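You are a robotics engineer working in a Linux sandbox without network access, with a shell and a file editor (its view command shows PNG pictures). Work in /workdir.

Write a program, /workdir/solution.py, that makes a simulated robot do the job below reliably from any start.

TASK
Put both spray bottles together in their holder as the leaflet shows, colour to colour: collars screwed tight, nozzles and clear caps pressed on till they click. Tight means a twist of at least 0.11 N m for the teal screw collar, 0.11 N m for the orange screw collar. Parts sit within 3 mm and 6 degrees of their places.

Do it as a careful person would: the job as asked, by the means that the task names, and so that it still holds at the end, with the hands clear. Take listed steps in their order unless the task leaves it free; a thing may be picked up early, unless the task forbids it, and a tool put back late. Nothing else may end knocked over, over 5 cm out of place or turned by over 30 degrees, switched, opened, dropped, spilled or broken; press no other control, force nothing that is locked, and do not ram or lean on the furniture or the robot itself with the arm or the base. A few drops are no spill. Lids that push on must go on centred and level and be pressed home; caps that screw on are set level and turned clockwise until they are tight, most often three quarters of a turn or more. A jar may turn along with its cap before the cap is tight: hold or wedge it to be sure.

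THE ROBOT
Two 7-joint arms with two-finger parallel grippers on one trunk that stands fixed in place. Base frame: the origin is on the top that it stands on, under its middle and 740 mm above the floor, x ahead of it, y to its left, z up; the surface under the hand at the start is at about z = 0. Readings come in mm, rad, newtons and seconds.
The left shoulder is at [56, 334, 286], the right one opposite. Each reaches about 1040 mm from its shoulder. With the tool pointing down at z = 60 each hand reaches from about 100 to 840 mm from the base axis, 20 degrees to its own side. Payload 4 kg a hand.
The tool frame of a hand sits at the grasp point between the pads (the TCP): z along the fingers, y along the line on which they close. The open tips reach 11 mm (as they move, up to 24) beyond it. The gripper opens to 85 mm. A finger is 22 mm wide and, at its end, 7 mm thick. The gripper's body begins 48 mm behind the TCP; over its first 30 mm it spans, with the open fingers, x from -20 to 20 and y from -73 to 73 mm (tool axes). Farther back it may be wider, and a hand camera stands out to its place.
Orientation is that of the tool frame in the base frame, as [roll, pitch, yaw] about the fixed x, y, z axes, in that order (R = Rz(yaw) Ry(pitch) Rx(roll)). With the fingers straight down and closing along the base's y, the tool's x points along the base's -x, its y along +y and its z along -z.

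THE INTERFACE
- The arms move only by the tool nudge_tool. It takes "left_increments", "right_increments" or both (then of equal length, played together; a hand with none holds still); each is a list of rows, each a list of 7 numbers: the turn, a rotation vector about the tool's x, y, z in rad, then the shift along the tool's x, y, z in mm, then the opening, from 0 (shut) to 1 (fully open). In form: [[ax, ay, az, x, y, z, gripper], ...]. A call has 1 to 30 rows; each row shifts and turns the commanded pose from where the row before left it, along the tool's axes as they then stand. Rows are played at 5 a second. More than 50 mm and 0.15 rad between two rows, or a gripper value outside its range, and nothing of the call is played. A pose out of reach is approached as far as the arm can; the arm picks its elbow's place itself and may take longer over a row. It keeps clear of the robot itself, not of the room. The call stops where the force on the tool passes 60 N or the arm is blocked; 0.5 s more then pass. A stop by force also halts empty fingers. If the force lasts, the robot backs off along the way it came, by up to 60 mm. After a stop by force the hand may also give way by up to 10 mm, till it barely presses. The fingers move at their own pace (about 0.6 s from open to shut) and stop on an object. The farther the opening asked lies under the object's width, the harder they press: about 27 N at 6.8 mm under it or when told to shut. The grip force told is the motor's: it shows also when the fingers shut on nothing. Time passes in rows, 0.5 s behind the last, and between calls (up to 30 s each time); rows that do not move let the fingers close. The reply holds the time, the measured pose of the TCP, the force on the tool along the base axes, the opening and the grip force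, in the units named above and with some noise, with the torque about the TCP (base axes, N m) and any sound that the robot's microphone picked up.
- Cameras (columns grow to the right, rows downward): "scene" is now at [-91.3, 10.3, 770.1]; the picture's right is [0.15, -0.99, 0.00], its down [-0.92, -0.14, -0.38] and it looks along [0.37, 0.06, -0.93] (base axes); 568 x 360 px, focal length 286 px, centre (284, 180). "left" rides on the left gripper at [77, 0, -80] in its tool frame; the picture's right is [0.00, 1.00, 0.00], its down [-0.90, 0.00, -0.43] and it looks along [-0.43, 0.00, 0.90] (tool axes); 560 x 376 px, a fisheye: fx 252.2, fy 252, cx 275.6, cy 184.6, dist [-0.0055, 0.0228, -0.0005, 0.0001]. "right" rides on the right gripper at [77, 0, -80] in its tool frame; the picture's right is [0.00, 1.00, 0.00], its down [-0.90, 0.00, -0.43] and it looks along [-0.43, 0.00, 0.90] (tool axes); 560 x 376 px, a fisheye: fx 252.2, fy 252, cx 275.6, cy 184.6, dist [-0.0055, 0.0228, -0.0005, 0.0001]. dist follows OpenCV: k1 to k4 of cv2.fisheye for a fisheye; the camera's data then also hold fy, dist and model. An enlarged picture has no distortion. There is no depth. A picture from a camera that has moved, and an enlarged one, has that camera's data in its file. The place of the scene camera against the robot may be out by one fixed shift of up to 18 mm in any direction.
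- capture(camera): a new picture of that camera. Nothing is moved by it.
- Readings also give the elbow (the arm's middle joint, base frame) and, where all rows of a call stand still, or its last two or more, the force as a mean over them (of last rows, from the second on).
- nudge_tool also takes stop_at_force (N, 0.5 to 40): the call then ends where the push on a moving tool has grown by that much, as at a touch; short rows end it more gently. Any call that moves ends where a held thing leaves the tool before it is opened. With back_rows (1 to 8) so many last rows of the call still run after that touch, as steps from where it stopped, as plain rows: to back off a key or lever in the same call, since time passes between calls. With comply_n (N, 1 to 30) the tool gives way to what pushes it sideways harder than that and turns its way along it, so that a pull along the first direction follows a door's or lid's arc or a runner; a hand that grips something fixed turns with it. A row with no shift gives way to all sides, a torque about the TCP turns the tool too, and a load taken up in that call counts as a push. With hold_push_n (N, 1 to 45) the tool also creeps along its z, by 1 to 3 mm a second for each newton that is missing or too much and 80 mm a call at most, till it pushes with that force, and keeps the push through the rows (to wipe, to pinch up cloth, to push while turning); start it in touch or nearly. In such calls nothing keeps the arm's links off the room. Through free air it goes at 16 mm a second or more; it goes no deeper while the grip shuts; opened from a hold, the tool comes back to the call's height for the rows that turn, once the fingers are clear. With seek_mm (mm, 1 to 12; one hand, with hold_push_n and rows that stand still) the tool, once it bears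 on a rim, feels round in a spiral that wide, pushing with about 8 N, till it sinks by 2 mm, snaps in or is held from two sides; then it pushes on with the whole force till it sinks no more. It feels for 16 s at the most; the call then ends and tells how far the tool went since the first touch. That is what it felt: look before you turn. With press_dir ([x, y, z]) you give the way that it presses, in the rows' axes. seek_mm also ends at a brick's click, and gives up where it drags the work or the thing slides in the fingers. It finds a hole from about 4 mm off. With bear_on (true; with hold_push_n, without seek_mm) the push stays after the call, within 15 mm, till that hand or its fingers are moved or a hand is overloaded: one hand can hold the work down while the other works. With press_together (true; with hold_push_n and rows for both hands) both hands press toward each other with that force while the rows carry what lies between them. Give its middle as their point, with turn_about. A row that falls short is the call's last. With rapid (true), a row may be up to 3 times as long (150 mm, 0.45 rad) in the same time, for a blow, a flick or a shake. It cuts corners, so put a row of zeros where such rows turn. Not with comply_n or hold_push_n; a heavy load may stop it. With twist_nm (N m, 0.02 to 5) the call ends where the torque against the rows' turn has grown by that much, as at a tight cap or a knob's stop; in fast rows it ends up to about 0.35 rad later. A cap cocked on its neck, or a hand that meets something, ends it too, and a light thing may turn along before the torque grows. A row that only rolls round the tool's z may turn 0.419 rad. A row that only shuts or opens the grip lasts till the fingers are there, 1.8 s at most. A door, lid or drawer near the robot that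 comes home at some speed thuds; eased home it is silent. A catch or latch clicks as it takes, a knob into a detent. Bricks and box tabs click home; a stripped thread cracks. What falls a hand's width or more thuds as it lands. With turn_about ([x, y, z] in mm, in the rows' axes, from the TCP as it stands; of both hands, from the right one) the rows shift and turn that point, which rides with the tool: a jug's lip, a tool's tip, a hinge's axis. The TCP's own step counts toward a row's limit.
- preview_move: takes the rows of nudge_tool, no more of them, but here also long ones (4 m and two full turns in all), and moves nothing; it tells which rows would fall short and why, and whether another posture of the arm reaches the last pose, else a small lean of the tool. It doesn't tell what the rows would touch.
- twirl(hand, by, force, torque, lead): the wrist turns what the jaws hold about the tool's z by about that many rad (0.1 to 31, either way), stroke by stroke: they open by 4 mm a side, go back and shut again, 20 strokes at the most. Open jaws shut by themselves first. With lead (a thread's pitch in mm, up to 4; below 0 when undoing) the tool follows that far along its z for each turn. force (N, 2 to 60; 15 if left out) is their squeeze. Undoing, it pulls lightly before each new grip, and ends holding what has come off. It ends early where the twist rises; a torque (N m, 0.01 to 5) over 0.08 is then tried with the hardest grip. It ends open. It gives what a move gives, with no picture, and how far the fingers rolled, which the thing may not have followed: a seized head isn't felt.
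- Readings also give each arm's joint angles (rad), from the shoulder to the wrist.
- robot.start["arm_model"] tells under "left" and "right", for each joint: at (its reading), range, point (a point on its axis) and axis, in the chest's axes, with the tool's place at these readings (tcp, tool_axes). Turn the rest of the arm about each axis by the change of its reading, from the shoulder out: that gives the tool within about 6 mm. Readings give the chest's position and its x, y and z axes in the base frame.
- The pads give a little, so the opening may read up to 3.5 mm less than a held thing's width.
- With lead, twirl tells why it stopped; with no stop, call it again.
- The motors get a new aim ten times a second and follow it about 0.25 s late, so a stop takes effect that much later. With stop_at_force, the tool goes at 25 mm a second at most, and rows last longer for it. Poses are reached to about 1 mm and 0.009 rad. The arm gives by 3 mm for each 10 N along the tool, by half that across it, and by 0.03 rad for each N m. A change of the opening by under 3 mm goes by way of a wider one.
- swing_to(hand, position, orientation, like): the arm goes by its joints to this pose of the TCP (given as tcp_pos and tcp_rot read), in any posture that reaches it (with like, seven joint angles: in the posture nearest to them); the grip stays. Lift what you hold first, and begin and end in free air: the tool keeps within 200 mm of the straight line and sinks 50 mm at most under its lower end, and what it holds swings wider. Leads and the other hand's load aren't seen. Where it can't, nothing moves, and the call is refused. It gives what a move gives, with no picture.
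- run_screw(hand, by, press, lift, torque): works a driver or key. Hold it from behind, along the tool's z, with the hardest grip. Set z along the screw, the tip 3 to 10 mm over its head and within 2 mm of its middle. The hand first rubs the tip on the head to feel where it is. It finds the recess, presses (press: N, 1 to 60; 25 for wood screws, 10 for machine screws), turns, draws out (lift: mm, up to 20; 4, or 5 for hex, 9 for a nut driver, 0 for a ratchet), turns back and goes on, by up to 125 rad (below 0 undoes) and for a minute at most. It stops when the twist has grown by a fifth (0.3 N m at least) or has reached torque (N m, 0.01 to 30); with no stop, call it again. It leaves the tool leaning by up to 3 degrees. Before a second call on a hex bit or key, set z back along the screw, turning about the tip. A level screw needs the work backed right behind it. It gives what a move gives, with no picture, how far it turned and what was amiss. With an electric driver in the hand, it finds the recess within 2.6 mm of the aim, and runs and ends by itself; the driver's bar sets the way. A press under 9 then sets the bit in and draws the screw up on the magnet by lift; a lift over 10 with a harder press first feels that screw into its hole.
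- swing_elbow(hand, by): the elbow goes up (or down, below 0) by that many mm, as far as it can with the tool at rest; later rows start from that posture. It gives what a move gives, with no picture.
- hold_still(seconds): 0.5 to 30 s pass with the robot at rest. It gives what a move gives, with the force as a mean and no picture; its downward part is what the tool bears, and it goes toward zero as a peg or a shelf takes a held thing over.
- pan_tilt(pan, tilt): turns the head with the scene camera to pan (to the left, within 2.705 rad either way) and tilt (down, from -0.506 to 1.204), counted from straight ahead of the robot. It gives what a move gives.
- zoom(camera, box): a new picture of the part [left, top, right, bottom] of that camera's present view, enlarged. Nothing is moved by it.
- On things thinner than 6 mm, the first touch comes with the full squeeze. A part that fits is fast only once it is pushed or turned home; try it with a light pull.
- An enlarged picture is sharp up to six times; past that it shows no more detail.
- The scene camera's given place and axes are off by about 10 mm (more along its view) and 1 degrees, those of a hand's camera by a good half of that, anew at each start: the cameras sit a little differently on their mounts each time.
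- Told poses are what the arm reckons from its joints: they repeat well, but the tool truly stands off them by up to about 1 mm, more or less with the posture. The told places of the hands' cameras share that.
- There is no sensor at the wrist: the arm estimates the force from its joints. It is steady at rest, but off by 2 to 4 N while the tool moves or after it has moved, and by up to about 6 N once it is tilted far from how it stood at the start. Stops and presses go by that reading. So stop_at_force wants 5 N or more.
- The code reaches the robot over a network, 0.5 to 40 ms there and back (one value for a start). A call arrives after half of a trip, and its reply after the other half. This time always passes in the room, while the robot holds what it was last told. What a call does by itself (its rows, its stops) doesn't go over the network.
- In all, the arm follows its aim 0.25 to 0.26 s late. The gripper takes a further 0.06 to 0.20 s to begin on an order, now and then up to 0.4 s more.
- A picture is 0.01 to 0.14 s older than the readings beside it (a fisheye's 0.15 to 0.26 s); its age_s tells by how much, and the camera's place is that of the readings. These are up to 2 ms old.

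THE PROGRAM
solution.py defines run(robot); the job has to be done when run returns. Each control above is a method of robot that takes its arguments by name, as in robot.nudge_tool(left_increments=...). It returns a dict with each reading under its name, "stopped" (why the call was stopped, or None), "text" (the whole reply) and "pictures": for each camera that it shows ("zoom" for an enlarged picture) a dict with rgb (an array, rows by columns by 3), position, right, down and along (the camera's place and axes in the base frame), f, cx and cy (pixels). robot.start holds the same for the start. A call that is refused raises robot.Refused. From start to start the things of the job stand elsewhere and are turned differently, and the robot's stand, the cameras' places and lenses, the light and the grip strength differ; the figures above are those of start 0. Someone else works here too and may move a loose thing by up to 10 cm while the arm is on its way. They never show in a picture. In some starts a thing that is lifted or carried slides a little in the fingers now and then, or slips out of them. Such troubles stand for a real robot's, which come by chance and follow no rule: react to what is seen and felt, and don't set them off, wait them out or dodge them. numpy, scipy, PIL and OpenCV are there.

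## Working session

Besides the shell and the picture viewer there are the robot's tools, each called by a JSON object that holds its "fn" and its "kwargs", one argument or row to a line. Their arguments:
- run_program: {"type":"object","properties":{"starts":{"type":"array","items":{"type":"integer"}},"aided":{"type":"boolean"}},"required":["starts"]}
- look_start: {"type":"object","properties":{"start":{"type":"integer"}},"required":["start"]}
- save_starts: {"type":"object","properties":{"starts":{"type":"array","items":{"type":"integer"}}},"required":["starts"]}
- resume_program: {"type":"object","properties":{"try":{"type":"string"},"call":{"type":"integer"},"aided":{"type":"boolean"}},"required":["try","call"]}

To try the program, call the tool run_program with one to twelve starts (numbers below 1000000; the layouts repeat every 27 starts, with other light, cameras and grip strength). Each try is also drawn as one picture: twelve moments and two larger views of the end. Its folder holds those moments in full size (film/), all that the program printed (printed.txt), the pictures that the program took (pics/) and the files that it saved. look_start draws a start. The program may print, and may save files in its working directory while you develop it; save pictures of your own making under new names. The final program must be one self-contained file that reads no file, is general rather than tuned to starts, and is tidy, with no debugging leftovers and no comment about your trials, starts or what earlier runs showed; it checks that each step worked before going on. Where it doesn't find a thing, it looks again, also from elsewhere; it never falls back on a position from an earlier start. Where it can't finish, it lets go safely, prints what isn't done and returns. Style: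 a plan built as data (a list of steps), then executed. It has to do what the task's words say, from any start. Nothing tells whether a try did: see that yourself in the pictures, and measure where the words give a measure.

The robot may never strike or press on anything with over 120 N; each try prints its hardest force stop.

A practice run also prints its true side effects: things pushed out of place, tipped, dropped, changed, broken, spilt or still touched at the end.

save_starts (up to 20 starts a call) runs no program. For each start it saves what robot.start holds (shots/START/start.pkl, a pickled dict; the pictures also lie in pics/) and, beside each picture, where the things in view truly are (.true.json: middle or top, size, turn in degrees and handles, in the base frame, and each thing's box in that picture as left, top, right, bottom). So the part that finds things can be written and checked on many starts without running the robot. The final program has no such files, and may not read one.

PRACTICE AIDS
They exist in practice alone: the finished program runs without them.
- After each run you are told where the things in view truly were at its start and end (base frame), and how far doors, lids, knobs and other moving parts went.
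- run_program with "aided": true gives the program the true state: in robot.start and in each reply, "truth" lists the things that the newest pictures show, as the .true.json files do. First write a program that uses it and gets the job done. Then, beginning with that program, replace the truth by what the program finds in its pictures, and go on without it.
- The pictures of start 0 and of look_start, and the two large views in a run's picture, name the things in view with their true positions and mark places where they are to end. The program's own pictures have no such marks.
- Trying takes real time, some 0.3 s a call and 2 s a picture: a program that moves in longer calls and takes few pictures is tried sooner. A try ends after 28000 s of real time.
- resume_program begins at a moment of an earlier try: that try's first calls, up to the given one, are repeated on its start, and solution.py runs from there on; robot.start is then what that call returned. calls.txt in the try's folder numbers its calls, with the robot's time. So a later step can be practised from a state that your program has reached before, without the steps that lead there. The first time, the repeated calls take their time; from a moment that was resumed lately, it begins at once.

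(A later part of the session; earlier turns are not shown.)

```bash
cd /workdir; wc -l src/*.py; cat src/g_job.py
```

```text
   59 src/a_head.py
  108 src/b_shapes.py
  268 src/c_vision.py
  171 src/d_scene.py
  254 src/e_arm.py
  167 src/f_grasp.py
  595 src/g_job.py
 1622 total
# ---------------------------------------------------------------- the job

@dataclass(frozen=True)
class Top:
    """What is to be seen on a stack: a shape, the height of its foot, and the height above which it shows.

    It counts as being there if the share sure of its edges shows."""
    shape: Shape
    foot: float
    perch: float
    sure: float = 0.4

    def shows(self, points):
        return points[:, 2] > self.perch - 0.5


@dataclass(frozen=True)
class Seat:
    """How a part goes on. Its foot meets the stack at the height entry and is in place at the height home.

    A part that fits snugly is pressed on with the force push, till it clicks or else is within slack of home."""
    onto: Top
    result: Top
    entry: float
    home: float
    slack: float = 0.0
    push: float = 0.0
    clicks: bool = False


BARE_RING, BARE_NECK, BARE_PUMP = Top(RING, HOLDER_TOP, 0), Top(BOTTLE, 15, 60), Top(PUMP_TOP, 113, 113, 0.52)
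LOOSE_COLLAR, TIGHT_COLLAR, BARE_STEM = Top(COLLAR, 109, 109), Top(COLLAR, 101.5, 102.5), Top(PUMP_TOP, 113, 124.5)
BARE_NOZZLE, BARE_HEAD, CAPPED = Top(NOZZLE, 128, 128, 0.55), Top(SPRAY_HEAD, 101.5, 102.5), Top(CAP, 117.5, 124, 0.5)
IN_RING = Seat(BARE_RING, BARE_NECK, entry=HOLDER_TOP, home=15, slack=10)
IN_NECK = Seat(BARE_NECK, BARE_PUMP, entry=113, home=25, slack=8)
ON_NECK = Seat(BARE_PUMP, LOOSE_COLLAR, entry=127, home=109, slack=2.6, push=5)
ON_STEM = Seat(BARE_STEM, BARE_NOZZLE, entry=135, home=128, push=13, clicks=True)
ON_COLLAR = Seat(BARE_HEAD, CAPPED, entry=141, home=117.5, push=13, clicks=True)

SQUEEZE = 9.0
SPIRAL = np.array([np.sqrt(k) * heading(137.5 * k) * [0.7, 0.42, 0] for k in range(20)])  # in the tool's axes
THREAD_LEAD = 2.8
TIGHT_TWIST = 0.16


class Job:
    def __init__(self, robot):
        self.robot = robot
        readings = dict(robot.start)
        self.arms = [Arm(robot, name, readings) for name in ("left", "right")]
        self.scene = None
        self.head_mount = np.zeros(6)
        self.failed_grasps = []
        self.disturbed = self.retrying = False

    # ---- getting about

    def travel(self, arm, position, axes, alone=True):
        """Brings a hand to the clear height over a position; the other arm makes way."""
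        for other in self.arms:
            if other is not arm and alone:
                other.park()
        arm.rise()
        above = arm.lifted(position, axes, arm.load)
        arm.swing(np.r_[above[:2], max(above[2], position[2])], axes, position)

    def handiest(self, point):
        return sorted(self.arms, key=lambda arm: gap(point, arm.shoulder) + 150 * arm.parked)

    # ---- looking

    def overview(self):
        """Enlarged pictures of the whole table from the head, with both arms out of the way."""
        for arm in self.arms:
            arm.park()
        self.robot.pan_tilt(pan=0, tilt=1.13)
        whole = View(self.robot.capture(camera="scene")["pictures"]["scene"])
        views = []
        for xs, ys in product(((40, 330), (260, 550)), ((-580, -130), (-200, 250), (180, 630))):
            pixels = whole.project(np.array(list(product(xs, ys, [10.0]))))
            box = np.r_[np.maximum(pixels.min(0), 0), np.minimum(pixels.max(0), whole.size)]
            views.append(View(self.robot.zoom(camera="scene", box=box.tolist())["pictures"]["zoom"], self.head_mount))
        return views

    def survey(self):
        """Notes where the holder and the loose parts are now."""
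        views = self.overview()
        seen = find_rings(views)
        if seen and max(gap(place, self.scene.rings[colour]) for (_, place), colour in zip(seen, COLOURS)) > 6:
            self.scene.place_holder(np.array([place for _, place in seen]))
        for view in views:
            self.scene.scan(view)
        self.disturbed = False

    def get_ready(self):
        """Finds the holder, sets all three cameras right by its rings, and notes where the parts are."""
        views = self.overview()
        seen = find_rings(views)
        rings = np.array([place for _, place in seen or self.seek_holder()])
        for arm in self.arms:
            rings = self.tune(arm, rings)
        if seen:
            sightings = [one for k, (view, place) in enumerate(seen) for one in sight(view, k, place, 5)]
            self.head_mount = calibrate(sightings, rings, 0.1)[0]
        for view in views:
            view.remount(self.head_mount)
            self.scene.scan(view)

    def seek_holder(self):
        for point in np.array(list(product((280, 400), (50, -150, 250), [300.0]))):
            arm = self.handiest(point)[0]
            self.travel(arm, point, tool_axes(arm.outward(point)))
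            found = find_rings([arm.look(point * [1, 1, 0], 220)])
            if found:
                return found
        raise Trouble("the holder is not to be found")

    def tune(self, arm, rings):
        """Learns how a hand's camera sits on its mount by looking at the rings from three sides, far and near."""
        self.travel(arm, np.r_[rings.mean(0)[:2], 240], tool_axes(0))
        arm.opening, sightings = 3.0, []
        for height, yaws in ((240, (0, 90, 180)), (100, (180, 90, 0))):
            middle, found = rings.mean(0), []
            for yaw in yaws:
                arm.move(np.r_[middle[:2], height], tool_axes(-arm.side * yaw))
                view = arm.look(middle, 95 if sightings else 130)
                seen = None if sightings else find_rings([view])
                for k in (0, 1):
                    found += sight(view, k, seen[k][1], 8) if seen else sight(view, k, rings[k], 8 if sightings else 35)
            if len(found) < 4:
                raise Trouble(f"the {arm.name} camera does not show the holder")
            sightings += found
            mount, rings, miss = calibrate(sightings, rings, 50)
            if miss > 0.8:
                raise Trouble(f"the pictures of the {arm.name} camera do not agree")
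            arm.mount, self.scene = mount, self.scene or Scene(rings)
            self.scene.place_holder(rings)
        return rings

    def vantage(self, thing):
        """An arm, a position and two turns of the tool from which to look at a part, with a free view if that can be."""
        point = thing.pose.middle
        for choosy, away, rel, arm in product((True, False), (0, 50, 100, 150, 200), (0, 90, -90), self.handiest(point)):
            for way in (0, 45, -45, 90, -90, 180):
                position = np.r_[point[:2], 204] + away * heading(arm.outward(point) + way)
                turns = [tool_axes(arm.outward(position) + rel + side) for side in (-35, 35)]
                if all(arm.reaches(self.scene, position, axes) for axes in turns) and (
                        not choosy or all(self.scene.in_sight(thing, position + axes @ LENS) for axes in turns)):
                    return arm, position, turns
        return None

    def inspect(self, lead):
        """Looks closely at a place where a part may be; gives the part if it is there or near."""
        kind, scene = lead.kind, self.scene
        vantage = self.vantage(lead)
        if not vantage:
            return None
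        arm, position, turns = vantage
        self.travel(arm, position, turns[0])
        arm.opening = FULL_OPENING
        if not lead.perch:
            scene.forget(lead)
        seen = scene.scan_closely(arm.look(lead.pose.middle * [1, 1, 0], 140))
        suspects = [thing for thing in seen if thing.kind is kind and not lead.perch]
        if lead.merit > 0.35 and all(gap(thing.pose.middle, lead.pose.middle) > 12 for thing in suspects):
            suspects.append(lead)
        for thing in sorted(suspects, key=lambda thing: gap(thing.pose.middle, lead.pose.middle) - 200 * thing.merit)[:3]:
            scene.forget(thing)
            point, half = self.window(thing)
            views = [arm.look(point, half + 12)]
            turns.reverse()
            arm.swing(arm.aim[0], turns[0])
            views.append(arm.look(point, half + 12))
            if thing.perch:
                pose = self.pinpoint(kind.shape, thing.pose, views, thing.shows)
            else:
                pose = identify(kind, views, thing.pose, scene.ground)
            if pose.score > kind.sure * (0.75 if thing.perch else 1):
                scene.note(Thing(kind, pose, 1.0, thing.perch))
                return scene.loose[-1]
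        return None

    @staticmethod
    def window(thing):
        """The middle of what shows of a part, and how far that reaches."""
        shape, pose = thing.kind.shape, thing.pose
        hidden = max(thing.perch - pose.middle[2] + shape.height / 2, 0) if thing.perch else 0
        return pose.middle + pose.axis * hidden / 2, np.hypot(shape.radius, (shape.height - hidden) / 2)

    @staticmethod
    def pinpoint(shape, guess, views, shows, rises=(0,), play=(2, 2, 1, 0.02, 0.02, 0.02)):
        """The pose of a part that is near a guess, or higher than that by one of the given rises."""
        guesses = [Pose(guess.middle + UP * rise, guess.axis) for rise in rises]
        guesses += [slide(shape, [guess], views[0], 6, shows)[0] for guess in guesses]
        poses = [fit(shape, guess, views, play, reach=1.5, keep=shows) for guess in guesses]
        return polish(shape, max(poses, key=lambda pose: pose.score), views, play, keep=shows)

    def leads(self, kind):
        """Places where a part may be: where it was seen, then where the head sees it now, then all over the table."""
        def known(least):
            things = [thing for thing in self.scene.loose if thing.kind.name == kind.name and thing.merit > least]
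            return sorted(things, key=lambda thing: -thing.merit - 0.2 * (self.scene.ground(thing.pose.middle, 60) > 0))

        if self.disturbed:
            self.survey()
        yield from (thing for thing in known(0.28) if thing in self.scene.loose)
        self.survey()
        yield from (thing for thing in known(0.2) if thing in self.scene.loose)
        for ahead, across in product((120, -70), (250, -250, 80, -80, 430, -430)):
            yield Thing(FALLEN_PUMPS if kind is PUMPS else kind, Pose(self.scene.board.point(ahead, across, 10), UP), 0)

    def find(self, kind):
        for lead in self.leads(kind):
            thing = self.inspect(lead)
            if thing:
                return thing
        raise Trouble(f"no {kind.name} is to be found")

    def look_at_stack(self, arm, colour, top, rises=(0,), yaws=(-50, 50), alone=True):
        """Measures the top of a stack from two sides, with the hand over it."""
        guess = top.shape.standing(self.scene.rings[colour], top.foot)
        pitch = round(lean(arm.load.pose)) if arm.load else 0
        views = []
        for rel in yaws:
            axes = tool_axes(arm.outward(guess.middle) + rel, pitch)
            if views:
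                arm.move(axes=axes)
            else:
                self.travel(arm, arm.lifted(guess.middle, axes, arm.load), axes, alone)
            point = np.r_[guess.middle[:2], max(guess.middle[2], top.perch + top.shape.height / 3 * bool(top.perch))]
            views.append(arm.look(point, top.shape.radius + top.shape.height / 4 + 10))
        if len(rises) == 1:
            return self.pinpoint(top.shape, guess, views, top.shows, rises, (2, 2, 1.5, 0.01, 0.01, 0.01))
        level = self.pinpoint(top.shape, guess, views, top.shows, rises, (2, 2, 3, 0.05, 0.05, 0.05))
        cocked = [self.pinpoint(top.shape, Pose(guess.middle, unit(UP + 0.45 * heading(way))), views, top.shows, (6,),
                                (2, 2, 3, 0.15, 0.15, 0.15))
                  for way in range(0, 360, 45) if level.score < top.sure + 0.15]
        return max([level] + cocked, key=lambda pose: pose.score + 0.1 * (pose is level))

    def look_at_load(self, arm):
        """Measures how the part sits in the fingers now: it may have slid along them or swung between the pads."""
        shape, held, tips = arm.load.kind.shape, arm.load.pose, fingertips(arm.load_width)
        half = np.hypot(shape.radius, shape.height / 2) + 12
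        view = arm.look(arm.load_pose().middle, half)
        position, axes = arm.place()
        pivot = held.middle + held.axis * ((UP * (tips - 6) - held.middle) @ held.axis)

        def shows(points):
            x, y, z = ((points - position) @ axes).T
            return (np.abs(y) < arm.load_width / 2 - 0.6) | (z - 1.3 * (11 - x) > tips)

        def best(view, slides, swings, loose):
            play, poses = [1.2, 1, 2, 0.012, loose, 0.006], []
            for slid, swung in product(slides, swings):
                turned = turn([0, swung, 0])
                guess = Pose(pivot + UP * slid + turned @ (held.middle - pivot), turned @ held.axis)
                poses.append(fit(shape, guess.out_of(position, axes), [view], play, axes, 1.5, shows))
            pose = max(poses, key=lambda pose: pose.score - 0.008 * np.linalg.norm(pose.middle - arm.load_pose().middle))
            return polish(shape, pose, [view], play, axes, shows).into(position, axes)

        near = (0, 2.5, -2.5, 5, -5, 8)
        pose = best(view, near, [0], 0.006)
        if pose.score < arm.load.kind.sure:
            swung = best(view, near, np.outer([-1, 1], np.arange(0.1, 0.75, 0.1)).ravel(), 0.03)
            view = arm.look(arm.load_pose().middle - 15 * axes[:, 2], half + 15)
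            other = max(swung, best(view, np.arange(-35, -6, 2.5), [0], 0.006), key=lambda pose: pose.score)
            pose = other if other.score > max(0.52, pose.score + 0.25) else pose
        if pose.score > 0.3:
            arm.load.pose = pose

    # ---- handling

    def pick(self, thing):
        """Grips a part after a last look, and lifts it; gives the arm that has it."""
        kind, shape = thing.kind, thing.kind.shape
        grasp = choose_grasp(self.scene, self.arms, thing, self.failed_grasps)
        if not grasp:
            raise Trouble(f"there is no room to grip the {kind.name}")
        self.failed_grasps.append(grasp)
        arm = grasp.arm
        lowest = grasp.position[2] + (hand_points(grasp.opening, grasp.width) @ grasp.axes[2]).min()
        descent = thing.pose.middle[2] + shape.drop(-thing.pose.axis) + 12 - lowest
        self.travel(arm, grasp.position, grasp.axes)
        arm.opening = grasp.opening
        arm.move(grasp.position + UP * descent)
        point, half = self.window(thing)
        turns = 0.03 * (thing.pose.tilt > 5)
        pose = fit(shape, thing.pose, [arm.look(point, half + 8)], [2, 2, 0.05, 1e-4, 1e-4, turns + 1e-4],
                   keep=thing.shows)
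        if pose.score < 0.6 * thing.pose.score:
            raise Trouble(f"the {kind.name} is no longer where it was")
        position = grasp.position + (pose.middle - thing.pose.middle) * [1, 1, 0]
        arm.steer(position + UP * descent)
        if arm.move(position, step=5, stop_at_force=8):
            raise Trouble(f"the fingers met something beside the {kind.name}")
        arm.grip(grasp.width - SQUEEZE)
        held = pose.into(*arm.place())
        held.middle[1] = 0
        held.axis = unit(held.axis * ([0, 1, 0] if abs(held.axis[1]) > 0.7 else [1, 0, 1]))
        arm.load, arm.load_width = Thing(kind, held), grasp.width
        if not arm.holds():
            arm.let_go(grasp.opening - arm.read("width"))
            raise Trouble(f"the fingers missed the {kind.name}")
        self.failed_grasps.pop()
        self.scene.forget(thing)
        if thing.perch:
            self.scene.stands = [np.r_[pose.middle[:2], STAND_TOP] if gap(stand, pose.middle) < 10 else stand
                                 for stand in self.scene.stands]
            arm.shift(UP * (thing.perch - pose.middle[2] + shape.height / 2 + 12), step=15)
        ends = pose.middle + np.outer([-0.5, 0.5], pose.axis) * shape.height
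        arm.rise(sum(unit((pose.middle - one.shoulder) * [1, 1, 0]) * max(90 - gap(ends, one.shoulder).min(), 0)
                     for one in self.arms))
        return arm

    def set_down(self, arm):
        """Puts the held part on a free place of the board, upright if it can; a pump goes back into a stand."""
        kind, scene = arm.load.kind, self.scene
        self.look_at_load(arm)
        position, axes, thing = choose_stand(scene, arm, arm.load) or choose_resting_place(scene, self.arms, arm)
        scene.shunned.append(thing.pose.middle)
        self.travel(arm, position, axes)
        arm.steer(position + UP * (100 if thing.perch else 12))
        arm.move(position, step=5 if thing.perch else 2, stop_at_force=6)
        if arm.place()[0][2] > position[2] + 7:
            raise Trouble(f"something is in the way of the {kind.name}")
        arm.let_go(20 if thing.perch else 12)
        scene.shunned.pop()
        scene.note(thing)
        arm.shift(UP * 20, step=10)
        arm.rise()

    def fetch(self, kind):
        """Gets a part into a hand the right way up, setting it down and gripping it anew where it has to."""
        for _ in range(5):
            arm = self.pick(self.find(kind))
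            if fit_to_mount(arm.load):
                return arm
            self.set_down(arm)
        raise Trouble(f"the {kind.name} could not be turned upright")

    def line_up(self, arm, colour, seat):
        """The pose of the tool at which the held part will be home on the stack."""
        target = self.look_at_stack(arm, colour, seat.onto)
        if target.score < 0.3:
            self.disturbed = True
            raise Trouble(f"the {colour} stack is not as it should be")
        self.look_at_load(arm)
        kind, held = arm.load.kind, arm.load.pose
        if not fit_to_mount(arm.load):
            raise Trouble(f"the {kind.name} has shifted in the fingers")
        axes = upright(arm.load_pose().axis).T @ arm.aim[1]
        foot = held.middle - held.axis * kind.shape.height / 2
        return target.middle + UP * (seat.home - seat.onto.foot - seat.onto.shape.height / 2) - axes @ foot, axes

    def lower_in(self, arm, colour, seat):
        """Lowers the held part into its hole. Where it meets something on the way, it is lined up anew."""
        for aside in 1.5 * SPIRAL[:4]:
            home, axes = self.line_up(arm, colour, seat)
            home += axes @ aside
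            arm.steer(home + UP * (seat.entry - seat.home + 5), axes)
            arm.move(home - UP, step=4, stop_at_force=7)
            if arm.place()[0][2] - home[2] < seat.slack:
                return
            arm.rise()
        raise Trouble(f"the {arm.load.kind.name} does not go in")

    def press_on(self, arm, colour, seat):
        """Presses the held part onto the stack, a little aside where it lands on a rim; tells whether it clicked."""
        home, axes = self.line_up(arm, colour, seat)
        height = seat.entry - seat.home
        for aside in SPIRAL:
            arm.steer(home + axes @ aside + UP * (height + 5), axes)
            if arm.press(seat.push, height + 5):
                return True
            height = arm.place()[0][2] - home[2]
            if height < seat.slack and not seat.clicks:
                return False
            arm.shift(UP * 5)
        if height > seat.entry - seat.home - 3:
            raise Trouble(f"the {arm.load.kind.name} does not go on")
        arm.shift(-UP * 5, step=2, stop_at_force=6)
        return False

    def push_on(self, arm, thing):
        """Presses a part that sits on a stack level and home with the shut fingertips."""
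        arm.opening = 0.0
        top = thing.pose.middle[2] + thing.kind.shape.drop(-thing.pose.axis)
        arm.steer(np.r_[self.scene.rings[thing.stack][:2], top + fingertips(0) + 5])
        arm.press(25, 15)
        arm.rise()

    def find_on_stack(self, arm, colour, kind, top):
        """The part as it sits on the stack and how much too high it is, or None if it is not there."""
        for yaws in ((50, -50), (-100, 0)):
            pose = self.look_at_stack(arm, colour, top, rises=(0, 3, 7), yaws=yaws)
            if pose.score > top.sure:
                high = pose.middle[2] - top.shape.height / 2 - top.foot
                pose.middle = pose.middle - pose.axis * (kind.shape.height - top.shape.height) / 2
                return Thing(kind, pose, 3.0, top.perch, colour), high
        return None

    def accept(self, thing, high):
        """Notes a part as built if it sits in its place; tells whether it does."""
        scene = self.scene
        if abs(high) > 2.2 or thing.pose.tilt > 6:
            return False
        scene.forget(thing)
        scene.built = [other for other in scene.built if (other.kind, other.stack) != (thing.kind, thing.stack)] + [thing]
        return True

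    def settled(self, arm, colour, kind, seat, clicked=False):
        """Looks whether a part is in its place on the stack. One that has not clicked yet is pressed first.

        One that sits askew is noted as loose, to be taken up again."""
        found = self.find_on_stack(arm, colour, kind, seat.result)
        if found and seat.clicks and not clicked:
            self.push_on(arm, found[0])
            found = self.find_on_stack(arm, colour, kind, seat.result)
        if not found or self.accept(*found):
            return bool(found)
        if seat.clicks:  # lifting it off again might take the bottle along
            raise Trouble(f"the {kind.name} is not home on the {colour} stack")
        self.scene.note(found[0])
        return False

    def mount(self, colour, kind, seat):
        if self.retrying and self.settled(self.handiest(self.scene.rings[colour])[0], colour, kind, seat):
            return
        arm = self.fetch(kind)
        clicked = (self.press_on if seat.push else self.lower_in)(arm, colour, seat)
        arm.let_go()
        arm.shift(UP * 30, step=15)
        if not self.settled(arm, colour, kind, seat, clicked):
            self.disturbed = True
            raise Trouble(f"the {kind.name} does not sit right on the {colour} stack")

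    def centre_pump(self, colour):
        """Pinches the pump's flange together with the neck under it, from two sides, so that a collar fits over both."""
        arm = self.handiest(self.scene.rings[colour])[0]
        pump = self.look_at_stack(arm, colour, BARE_PUMP)
        if pump.score < BARE_PUMP.sure:
            raise Trouble(f"the pump is not in the {colour} bottle")
        for rel in (50, -40):
            arm.opening = 34.0
            arm.steer(pump.middle + UP * 5, tool_axes(arm.outward(pump.middle) + rel))
            arm.grip(14.0)
            width = arm.read("width")
            arm.grip(34.0)
            if abs(width - 18.4) > 3:
                raise Trouble(f"the fingers missed the neck of the {colour} bottle")

    def steady(self, arm, colour):
        """Takes hold of a bottle from the side, low enough for the other hand to turn its collar."""
        bottle = BOTTLE.standing(self.scene.rings[colour], BARE_NECK.foot)
        options = []
        for yaw, height in product(range(15, 80, 5), (66, 70)):
            axes = tool_axes(arm.side * yaw, -60)
            position = np.r_[bottle.middle[:2], height] - 12 * axes[:, 2]
            own = [thing for thing in self.scene.built if gap(thing.pose.middle, bottle.middle) < 20]
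            room = self.scene.room(position + hand_points(54, 34) @ axes.T, 5, own)
            if room > 2 and arm.reaches(self.scene, position, axes):
                options.append((abs(yaw - 45) + height - 3 * min(room, 8), position, axes))
        if not options:
            raise Trouble(f"there is no room to hold the {colour} bottle")
        _, position, axes = min(options, key=lambda option: option[0])
        self.travel(arm, position, axes)
        arm.opening = 54.0
        arm.move(position - 55 * axes[:, 2])
        pose = fit(BOTTLE, bottle, [arm.look(bottle.middle, 60)], [1.5, 1.5, 0.5, 0.005, 0.005, 0.005],
                   keep=lambda points: (points[:, 2] > HOLDER_TOP + 3) & (points[:, 2] < 97))
        if arm.move(position + (pose.middle - bottle.middle) * [1, 1, 0], step=5, stop_at_force=10):
            raise Trouble(f"the hand met something beside the {colour} bottle")
        arm.grip(BOTTLES[colour].width - SQUEEZE)
        if abs(arm.read("width") - BOTTLES[colour].width) > 4:
            raise Trouble(f"the fingers missed the {colour} bottle")

    @staticmethod
    def stroke(arm, by, **feel):
        """Turns the wrist clockwise, following the thread."""
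        (position, axes), count = arm.aim, int(np.ceil(by / ROLL))
        sink = by * THREAD_LEAD / (2 * np.pi)
        rows = [[0, 0, by / count, 0, 0, sink / count]] * count
        arm.play(rows, position + axes[:, 2] * sink, axes @ turn(UP * by), **feel)

    def screw(self, arm, kind, collar):
        """Turns a collar down the length of its thread, and on till it has borne the twist twice running.

        The wrist swings back a little when the twist stops it, so the last turn is a plain one, till the pads slip."""
        start, outward = np.r_[collar.middle[:2], 129], arm.outward(collar.middle)
        wound = tool_axes(outward + 147)
        foot = min(collar.middle[2] - COLLAR.height / 2 + 1.2, LOOSE_COLLAR.foot)
        to_go = (foot - TIGHT_COLLAR.foot) / THREAD_LEAD * 2 * np.pi
        arm.opening, borne, turned = kind.width + 9, 0, np.pi
        for _ in range(14):
            if turned > 2.5:
                arm.move(axes=tool_axes(outward))
            arm.move(axes=wound)
            arm.steer(start)
            arm.grip(kind.width - SQUEEZE)
            if abs(arm.read("width") - kind.width) > 3:
                raise Trouble(f"the fingers missed the {kind.name}")
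            if to_go > 0:
                self.stroke(arm, min(to_go + ROLL, 5))
            else:
                self.stroke(arm, 3, twist_nm=TIGHT_TWIST)
            turned = (Rotation.from_matrix(wound.T @ arm.aim[1]).as_rotvec()[2] + 0.3) % (2 * np.pi) - 0.3
            borne = borne + 1 if to_go <= 0 and turned < 0.8 else 0
            to_go -= turned
            if borne == 2:
                self.stroke(arm, 1.2)
                return
            arm.grip(kind.width + 9)
        raise Trouble(f"the {kind.name} does not get tight")

    def tighten(self, colour):
        """One hand holds the bottle while the other screws its collar down."""
        kind = COLLARS[colour]
        holder, screwer = self.arms[::1 if (self.scene.rings[colour] - self.scene.holder.origin)[1] > 0 else -1]
        self.steady(holder, colour)
        try:
            yaws = (-holder.side * 60, -holder.side * 140)
            collar = self.look_at_stack(screwer, colour, LOOSE_COLLAR, rises=(0, -3.5, -7), yaws=yaws, alone=False)
            if collar.score < 0.3:
                raise Trouble(f"the {kind.name} is not on its bottle")
            self.screw(screwer, kind, collar)
        finally:
            screwer.grip(kind.width + 9)
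            screwer.rise()
            holder.grip(54.0)
            holder.shift(-55 * holder.aim[1][:, 2], step=15)
            screwer.park()
        found = self.find_on_stack(holder, colour, kind, TIGHT_COLLAR)
        if not found or not self.accept(*found):
            raise Trouble(f"the {kind.name} is not down on its bottle")

    # ---- when something has gone wrong

    def free_hands(self):
        """Leaves both hands empty and lifted, with whatever they held put down."""
        for arm in sorted(self.arms, key=lambda arm: -arm.aim[0][2]):
            if arm.load and not arm.holds():
                arm.load, self.disturbed = None, True
            if arm.load:
                arm.rise()
                self.set_down(arm)
            elif arm.read("grip_force") > 5:
                arm.let_go(17)
            arm.rise()


@dataclass(frozen=True)
class Step:
    text: str
    action: object
    colour: str
    arguments: tuple = ()


PLAN = [
    *(Step(f"stand the {c} bottle in the {c} ring", Job.mount, c, (BOTTLES[c], IN_RING)) for c in COLOURS),
    *(step for c in COLOURS for step in (
        Step(f"put a pump into the {c} bottle", Job.mount, c, (PUMPS, IN_NECK)),
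        Step(f"centre the pump on the {c} bottle", Job.centre_pump, c))),
    *(step for c in COLOURS for step in (
        Step(f"set the {c} collar on the {c} bottle", Job.mount, c, (COLLARS[c], ON_NECK)),
        Step(f"screw the {c} collar tight", Job.tighten, c))),
    *(Step(f"press a nozzle onto the {c} bottle", Job.mount, c, (NOZZLES, ON_STEM)) for c in COLOURS),
    *(Step(f"press a cap onto the {c} bottle", Job.mount, c, (CAPS, ON_COLLAR)) for c in COLOURS),
]


def attempt(job, text, action, tries=8):
    """Does one thing, anew after each trouble; tells whether it got done."""
    job.failed_grasps.clear()
    for count in range(tries):
        job.retrying = count > 0
        try:
            job.free_hands()
            action()
            return True
        except (Trouble, job.robot.Refused, ValueError, LookupError, cv2.error) as trouble:
            print(f"{text}: {trouble}")
    return False


def run(robot):
    job = Job(robot)
    ready = attempt(job, "find the holder and the parts", job.get_ready, tries=3)
    undone = []
    for step in PLAN:
        blocked = not ready or any(earlier.colour == step.colour for earlier in undone)
        if blocked or not attempt(job, step.text, lambda: step.action(job, step.colour, *step.arguments)):
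            undone.append(step)
    attempt(job, "clear the hands", lambda: [arm.park() for arm in job.arms])
    print("Not done: " + "; ".join(step.text for step in undone) if undone else "Both spray bottles are put together.")
```

```bash
cd /workdir; cat src/e_arm.py src/f_grasp.py
```

```text
# ---------------------------------------------------------------- the arms

UPPER_ARM, FOREARM, HAND_LENGTH = 421.0, 314.5, 309.5
FULL_OPENING = 85.0
ROLL = 0.22  # rad for each row; in a faster roll the elbow swings out to help the wrist
LENS = np.array([77.0, 0.0, -80.0])
LENS_AXES = np.array([[0, 1, 0], [-0.9024, 0, -0.4309], [-0.4309, 0, 0.9024]]).T
PARKING = {"left": (np.array([260.0, 560.0, 400.0]), 50), "right": (np.array([330.0, -350.0, 430.0]), 0)}


class Trouble(Exception):
    """Something did not go as it should; the step may be tried again."""


@lru_cache(maxsize=4096)
def tool_axes(yaw, pitch=0.0):
    """Fingers down, the camera toward the heading yaw; pitch swings the fingers toward the camera's side."""
    return Rotation.from_euler("ZXY", [yaw, 180, pitch], degrees=True).as_matrix()


def fingertips(opening):
    """How far the fingertips stand past the TCP."""
    return np.interp(opening, [26, 34, 51, 70, 85], [24, 23, 20.7, 16, 10.8])


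@lru_cache(maxsize=None)
def hand_points(opening=FULL_OPENING, shut=0.0):
    """Points on the hand and wrist, in the tool frame, for fingers that move between two openings."""
    points = [(x, side * (opening / 2 + y), fingertips(shut) - back)
              for back, thick in ((0, 8), (8, 14), (22, 19), (37, 24), (55, 28))
              for x, side, y in product((-11, 0, 11), (-1, 1), (0, thick / 2, thick))]
    knuckles, camera = ((-20, 20), (-73, 73), (-78, -48)), ((60, 94), (-15, 15), (-100, -66))
    plug, module = ((-53, -29), (-15, 15), (-110, -70)), ((32, 77), (-46, 46), (-160, -120))
    for box in (knuckles, camera, plug, module):
        points += product(*(np.linspace(low, high, int((high - low) / 18) + 2) for low, high in box))
    points += [heading(a) * (40 if z > -120 else 46) + UP * z for a in range(0, 360, 30) for z in range(-80, -330, -40)]
    return np.array(points)


class Arm:
    def __init__(self, robot, name, readings):
        self.robot, self.name, self.readings = robot, name, readings
        self.side = 1 if name == "left" else -1
        self.shoulder = np.array([60.0, 330.0 * self.side, 286.0])
        self.mount = np.zeros(6)
        self.aim = self.place()
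        self.opening = float(self.read("width"))
        self.load, self.load_width = None, 0.0
        self.parked = self.at_rest = False
        self.sounds = []

    def read(self, what):
        return np.array(self.readings[f"{self.name}_{what}"], float)

    def place(self):
        return self.read("tcp_pos"), Rotation.from_euler("xyz", self.read("tcp_rot")).as_matrix()

    def holds(self):
        return self.load is not None and abs(self.read("width") + 1 - self.load_width) < 4.5

    def load_pose(self):
        return self.load.pose.out_of(*self.place())

    def outward(self, point):
        """The heading from the shoulder to a point."""
        return np.degrees(np.arctan2(point[1] - self.shoulder[1], point[0] - self.shoulder[0]))

    def postures(self, position, axes):
        """Joint angles for this tool pose, elbow up and no joint near its end; the straightest wrist first."""
        wrist = position - HAND_LENGTH * axes[:, 2] - self.shoulder
        span, pan = np.linalg.norm(wrist), np.arctan2(wrist[1], wrist[0])
        if not 258 < span < 715 or abs(pan) > 2.0:
            return []
        bend = np.arccos((span ** 2 - UPPER_ARM ** 2 - FOREARM ** 2) / (2 * UPPER_ARM * FOREARM))
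        lean = np.arccos(wrist[2] / span) - np.arcsin(FOREARM * np.sin(bend) / span)
        rest = (turn(UP * pan) @ turn([0, lean + bend, 0])).T @ axes * [-1, -1, 1]
        found = []
        for sign in (1, -1) if rest[0, 2] >= 0 else (-1, 1):
            roll = np.arctan2(sign * rest[1, 2], sign * rest[0, 2])
            nod = sign * np.arccos(np.clip(rest[2, 2], -1, 1))
            spin = np.arctan2(sign * rest[2, 1], -sign * rest[2, 0])
            if abs(roll) < 2.2 and abs(nod) < 1.9 and abs(spin) < 2.7:
                found.append(np.array([-self.side * pan, lean, 0, bend, self.side * roll, nod, self.side * spin]))
        return found

    def postures_toward(self, position, axes, onward):
        """The joint angles for this tool pose from which the hand can go straight to the position onward."""
        ends = self.postures(onward, axes)
        return [joints for joints in self.postures(position, axes)
                if any(np.abs(joints - end).max() < 1.2 for end in ends)]

    def tool_at(self, joints):
        """Where the tool is at these joint angles."""
        model = self.readings["arm_model"][self.name]
        position, axes = np.array(model["tcp"]), np.array(model["tool_axes"]).T
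        for point, axis, change in reversed(list(zip(model["point"], model["axis"], joints - model["at"]))):
            turned = turn(np.array(axis) * change)
            position, axes = point + turned @ (position - point), turned @ axes
        return position + self.readings["chest position"], axes

    def elbow(self, joints):
        return self.shoulder + turn(-self.side * joints[0] * UP) @ turn([0, joints[1], 0]) @ UP * UPPER_ARM

    def lifted(self, position, axes, load=None):
        """The place straight over this one where the hand and its load are clear of all that stands on the board."""
        lowest = (hand_points() @ axes[2]).min()
        if load:
            lowest = min(lowest, load.pose.middle @ axes[2] - load.kind.shape.drop(axes @ load.pose.axis))
        return np.r_[position[:2], CLEAR_HEIGHT - lowest]

    def reaches(self, scene, position, axes, load=None):
        """Whether the hand can come down to this pose, clear of the room and of the other, parked arm."""
        points = position + hand_points() @ axes.T
        other = PARKING["right" if self.side > 0 else "left"][0]
        if not (scene.within(points).all() and gap(points, other).min() > 135
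                and gap(points, self.shoulder * [1, -1, 1]).min() > 170):
            return False
        above = self.lifted(position, axes, load)
        ends = self.postures_toward(position, axes, above), self.postures_toward(above, axes, position)
        return all(postures and scene.from_wall(self.elbow(postures[0])) > 125 for postures in ends)

    def call(self, control, **arguments):
        reply = getattr(self.robot, control)(**arguments)
        self.readings.update(reply)
        self.sounds += [line for line in reply["text"].splitlines() if line.startswith("heard") and "thud" not in line]
        self.parked = self.at_rest = False
        return reply

    def arrive(self, reply, position, axes, may_stop=False):
        short = reply["stopped"] or "out of reach" in reply["text"]
        self.aim = self.place() if short else (position, axes)
        if self.load and not self.holds():
            raise Trouble(f"the {self.load.kind.name} has left the fingers")
        if short and not (may_stop and reply["stopped"]):
            raise Trouble(f"the {self.name} arm fell short ({reply['stopped'] or 'out of reach'})")
        return bool(short)

    def dip(self, joints):
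        """How far the hand or its load would sink under the clear height on a swing to these joint angles."""
        way = [self.tool_at(between) for between in np.linspace(self.read("joint angles"), joints, 15)]
        return max(self.lifted(position, axes, self.load)[2] - position[2] for position, axes in way)

    def swing_through(self, position, axes, joints, legs):
        """Goes by the joints in so many legs; tells whether the arm found the way."""
        for left in range(legs, 0, -1):
            like = joints + (self.read("joint angles") - joints) * (left - 1) / left
            place, turned = self.tool_at(like) if left > 1 else (position, axes)
            try:
                reply = self.call("swing_to", hand=self.name, position=place.tolist(), like=like.tolist(),
                                  orientation=Rotation.from_matrix(turned).as_euler("xyz").tolist())
            except self.robot.Refused:
                return False
            self.arrive(reply, place, turned)
        return True

    def swing_over(self, position, axes, onward):
        """Goes by the joints, as high up as that needs, and then straight down; tells whether there was a way."""
        for choice, over in product((0, 1), (0, 40, 80, 120, 170)):
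            place = position + UP * over
            for joints in self.postures_toward(place, axes, onward)[choice:choice + 1]:
                if self.dip(joints) > 12:
                    self.rise(UP * over)
                if self.dip(joints) <= 12 and any(self.swing_through(place, axes, joints, legs) for legs in (1, 4)):
                    if over:
                        self.move(position)
                    return True
        return False

    def swing(self, position, axes, onward=None):
        """Goes by the joints; failing that, by way of a point before the shoulder with the fingers down."""
        onward, before = position if onward is None else onward, self.shoulder + [300, -100 * self.side, 50]
        if self.swing_over(position, axes, onward):
            return
        aside = self.swing_over(before, tool_axes(self.outward(before)), before)
        if not (aside and self.swing_over(position, axes, onward)):
            raise Trouble(f"the {self.name} arm has no way there")

    def move(self, position=None, axes=None, step=30.0, rest=0, **feel):
        """Goes in a straight line, then rests for so many rows. With a way to feel, tells whether that stopped it."""
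        start, first = self.aim
        position = start if position is None else position
        axes = first if axes is None else axes
        spin = Rotation.from_matrix(first.T @ axes).as_rotvec()
        shift = position - start
        only_rolls = np.abs(np.r_[shift, spin[:2]]).max() < 1e-6
        count = int(max(np.linalg.norm(shift) / step, np.linalg.norm(spin) / (ROLL if only_rolls else 0.14))) + 1
        rows = [[*spin / count, *(first @ turn(spin * k / count)).T @ shift / count] for k in range(count)]
        return self.play(rows + [[0] * 6] * rest, position, axes, **feel)

    def shift(self, by, **how):
        return self.move(self.aim[0] + by, **how)

    def play(self, rows, position, axes, **feel):
        rows = [[float(value) for value in (*row, np.clip(self.opening / FULL_OPENING, 0, 1))] for row in rows]
        for k in range(0, len(rows), 30):
            reply = self.call("nudge_tool", **{f"{self.name}_increments": rows[k:k + 30]}, **feel)
            if self.arrive(reply, position, axes, may_stop=bool(feel)):
                return True
        return False

    def steer(self, position, axes=None):
        """Goes to a pose and makes up for a miss that is more than the slack in the joints."""
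        self.move(position, axes)
        self.settle()
        axes, reached = self.aim[1], self.place()
        if np.linalg.norm(reached[0] - position) > 1 or np.abs(reached[1] - axes).max() > 0.015:
            self.aim = reached
            self.move(position, axes)
            self.settle()

    def settle(self):
        if not self.at_rest:
            self.move(rest=1)
            self.at_rest = True

    def press(self, force, depth):
        """Creeps ahead, by about depth at the most, till it pushes with that force; tells whether a click was heard."""
        heard = len(self.sounds)
        self.play([[0] * 6] * min(int(4 * depth / force) + 8, 30), *self.aim, hold_push_n=force)
        self.aim = self.place()[0], self.aim[1]
        return len(self.sounds) > heard

    def grip(self, opening):
        self.opening = opening
        self.play([[0] * 6], *self.aim)

    def let_go(self, spare=12.0):
        width, self.load = self.read("width"), None
        self.grip(float(width + spare))

    def rise(self, aside=0.0):
        above = self.lifted(*self.aim, self.load) + aside
        if above[2] > self.aim[0][2] + 1:
            self.move(above)

    def park(self):
        if not self.parked:
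            position, yaw = PARKING[self.name]
            self.rise()
            self.swing(position, tool_axes(yaw))
            self.parked = True

    def look(self, point, half):
        """An enlarged picture that reaches half mm round a point."""
        self.settle()
        position, axes = self.place()
        seen = (axes @ LENS_AXES).T @ (point - position - axes @ LENS)
        pixel = np.array([275.6, 184.6]) + 252 * unit(seen[:2]) * np.arccos(unit(seen)[2])
        reach = 252 * np.arctan(half / np.linalg.norm(seen))
        pixel = np.clip(pixel, reach, np.array([560, 376]) - reach)
        box = np.r_[pixel - reach, pixel + reach].clip(0, [560, 376, 560, 376])
        return View(self.robot.zoom(camera=self.name, box=box.tolist())["pictures"]["zoom"], self.mount)


# ---------------------------------------------------------------- choosing grasps

PITCHES = (0, 10, -10, 20, -20, 25, -25, 30, -30, 38, -38, 45, -45, 52, -52)
SET_DOWN, TO_LIE = 50.0, 150.0  # what it costs to set a part down first, and to leave it lying
SMALL_FALL = 6.5


@dataclass
class Grasp:
    arm: Arm
    position: np.ndarray
    axes: np.ndarray
    opening: float
    width: float
    cost: float


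def lean(held):
    """The pitch of the tool at which a held part is upright."""
    return np.degrees(np.arctan2(held.axis[0], -held.axis[2]))


def fit_to_mount(load):
    """Whether a part that is held like this can go straight onto the stack: in line, and not sunk into the hand."""
    foot = load.pose.middle[2] + load.kind.shape.height / 2
    return angle(load.pose.axis, -UP) < 7 and foot > fingertips(load.kind.width) - 3


def ways_down(load, width, most=SMALL_FALL):
    """How the hand can set a part down, best first, as (cost, pitch, the TCP's height over the ground).

    It is best left upright, else lying. It must not topple, and a small part may fall so many mm at the most."""
    shape, held = load.kind.shape, load.pose
    hand = hand_points(width + 12, width)
    steady = 0 if shape is PUMP else 0.35 * np.degrees(np.arctan2(2 * shape.radius, shape.height))
    level = [round(lean(held) + quarter) for quarter in (-180, -90, 0, 90, 180)]
    ways = []
    for pitch in [pitch for pitch in level if abs(pitch) < 60] + list(range(-60, 61, 6)):
        axes = tool_axes(0, pitch)
        tilt = angle(axes @ held.axis, UP)
        quarters = round(tilt / 90)
        off = abs(tilt - 90 * quarters)
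        if off < (18 if quarters == 1 else steady):
            touching = shape.drop(axes @ held.axis) - axes[2] @ held.middle
            fall = max(1.5 - (hand @ axes[2]).min() - touching, 0)
            if fall < (most if shape.height < 50 else 1):
                cost = TO_LIE * quarters + 3 * fall + 10 * max(fall - SMALL_FALL, 0) + off + 0.1 * abs(pitch)
                ways.append((cost, pitch, touching + fall))
    return sorted(ways)


def approaches(thing):
    """The ways in which the tool may be turned to grip a part, as (cost, axes, width, heights on the part to aim at)."""
    kind, pose = thing.kind, thing.pose
    along_band = np.linspace(kind.band[0] + 3, kind.band[1] + 1, 5)
    if abs(pose.axis[2]) > 0.5:
        frame = upright(pose.axis * np.sign(pose.axis[2]))
        heights = [kind.tips + 11] if pose.axis[2] > 0 else along_band - 4
        return [(0.6 * abs(pitch), frame @ tool_axes(yaw, pitch), kind.width, heights)
                for yaw in range(0, 360, 15) for pitch in PITCHES]
    yaw = np.degrees(np.arctan2(pose.axis[1], pose.axis[0]))
    heights = (72, 77, 82) if kind is FALLEN_PUMPS else along_band
    ways = [(0.3 * abs(pitch), tool_axes(yaw + flip, pitch), kind.width, heights)
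            for flip in (0, 180) for pitch in PITCHES]
    if kind is FALLEN_PUMPS:  # its thin tube may be taken askew, since the closing fingers swing it straight
        ways += [(TO_LIE + abs(skew) + 0.3 * abs(pitch), tool_axes(yaw + flip + skew, pitch), TUBE, (42, 28, 14))
                 for flip, skew, pitch in product((0, 180), (0, 17, -17, 34, -34), PITCHES[:11])]
    if kind.shape.height < 50:
        ways += [(20 + 0.3 * abs(pitch), tool_axes(yaw + flip, pitch), kind.shape.height, [kind.shape.height / 2])
                 for flip in (90, 270) for pitch in PITCHES[:9]]
    return ways


def between_pads(kind, held, width):
    """How many mm of the part's flank, or of its end past the middle, the pads get hold of. They must miss a flange."""
    def on_pads(points, spare=0):
        back = fingertips(width) - points[:, 2]
        return ((np.abs(points[:, 0]) < 10 + spare) & (back > -spare) & (back < 37)).sum()

    def on_axis(heights):
        return held.middle + held.axis * (np.array(heights)[:, None] - kind.shape.height / 2)

    if abs(held.axis[1]) > 0.7:
        return 0.5 * on_pads(held.middle + UP * np.arange(-2, 8, 0.5)[:, None])
    if kind is FALLEN_PUMPS and on_pads(on_axis([FLANGE]) + np.outer(range(-8, 9), np.cross(held.axis, [0, 1, 0])), 3):
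        return 0
    return 0.5 * on_pads(on_axis(np.arange(*kind.band, 0.5) + 0.25))


def choose_grasp(scene, arms, thing, failed=()):
    """The grasp with which a part gets onto the stack soonest and with the most room; None if there is none."""
    kind, pose = thing.kind, thing.pose
    options = []
    for arm, (cost, axes, width, heights) in product(arms, approaches(thing)):
        cost += 0.04 * angle(axes[:, 0], heading(arm.outward(pose.middle))) + 0.02 * gap(pose.middle, arm.shoulder)
        cost += 5 * arm.parked
        cost += sum(10 + 30 * (angle(axes[:, 0], tried.axes[:, 0]) < 20) for tried in failed if tried.arm is arm)
        options.append((cost, arm, axes, width, heights))
    best = None
    for least, arm, axes, width, heights in sorted(options, key=lambda option: option[0]):
        direct = angle(pose.axis, -axes[:, 2]) < 7
        least += 0 if direct else SET_DOWN
        for height, aside in product(heights, (0, 4, -4, 8, -8)):
            if best and least + 2 * abs(aside) >= best.cost:
                continue
            aimed = pose.middle + pose.axis * (height - kind.shape.height / 2) + axes @ [aside, 0, 11 - fingertips(width)]
            if not arm.reaches(scene, aimed + 5 * UP, axes):
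                continue
            for spare, margin, narrow in ((17, 8, 0), (12, 4, 10), (7, 1.5, 25)):
                hand = aimed + hand_points(width + spare, width) @ axes.T
                position = aimed + UP * max(1.5 - scene.room(hand, margin, [thing]), 0)
                load = Thing(kind, pose.into(position, axes))
                hold = between_pads(kind, load.pose, width)
                if hold < 5.5 or width == TUBE and spare < 3 + 25 * abs(load.pose.axis[1]):
                    continue
                ways = [(0,)] if direct or width > TUBE and choose_stand(scene, arm, load) else ways_down(load, width)
                cost = least + 2 * abs(aside) + narrow + 4 * max(9 - hold, 0) + (ways[0][0] if ways else np.inf)
                cost += direct * 2 * (position - aimed)[2]
                cost += 60 * (not scene.in_sight(thing, position + axes @ LENS + 25 * UP))
                if cost < (best.cost if best else np.inf) and arm.reaches(scene, position, axes):
                    best = Grasp(arm, position, axes, width + spare, width, cost)
    return best


def choose_stand(scene, arm, load):
    """A free stand for a held pump: the tool's position and axes, and the pump in it. None if there is no such."""
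    if load.kind.shape is not PUMP or abs(lean(load.pose)) > 68:
        return None
    taken = scene.shunned + [thing.pose.middle for thing in scene.loose if thing.perch]
    for stand, rel in product(scene.stands, sorted(range(-180, 180, 20), key=abs)):
        thing = Thing(PUMPS, PUMP.standing(stand, STAND_TOP - FLANGE), 2.0, STAND_TOP)
        axes = tool_axes(arm.outward(stand) + rel, round(lean(load.pose)))
        position = thing.pose.middle - axes @ load.pose.middle
        short = max(1.5 - scene.room(position + hand_points(30, load.kind.width) @ axes.T, 10), 0)
        if all(gap(stand, place) > 20 for place in taken) and short < 42 and arm.reaches(scene, position, axes, load):
            return position + UP * short, axes, thing
    return None


def choose_resting_place(scene, arms, arm):
    """Where to set a held part down so that it can be gripped better: the tool's position and axes, and the part."""
    shape = arm.load.kind.shape
    hand = hand_points(arm.load_width + 14, arm.load_width)
    places = scene.open_places()
    for cost, pitch, height in ways_down(arm.load, arm.load_width, 45)[:4]:
        best, tried = None, 0
        for place, rel in product(places[:40:2], (0, 45, -45, 90, -90, 135, -135, 180)):
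            axes = tool_axes(arm.outward(place) + rel, pitch)
            position = place + UP * height - axes @ arm.load.pose.middle * [1, 1, 0]
            if not arm.reaches(scene, position, axes, arm.load) or scene.room(position + hand @ axes.T, 10) < 1.4:
                continue
            axis = axes @ arm.load.pose.axis
            axis = np.sign(axis[2]) * UP if abs(axis[2]) > 0.7 else unit(axis * [1, 1, 0])
            thing = Thing(arm.load.kind, Pose(place + UP * shape.drop(axis), axis), 2.0)
            if scene.room(thing.pose.middle + np.outer([-0.5, 0, 0.5], axis * [1, 1, 0]) * shape.height, 25) < 0:
                continue
            after = choose_grasp(scene, arms, thing)
            tried += 1
            if after and (not best or after.cost < best[0]):
                best = after.cost, position, axes, thing
            if best and (best[0] < max(cost, TO_LIE) or tried > 6):
                return best[1:]
        if best:
            return best[1:]
    raise Trouble(f"there is no room to set the {arm.load.kind.name} down")
```

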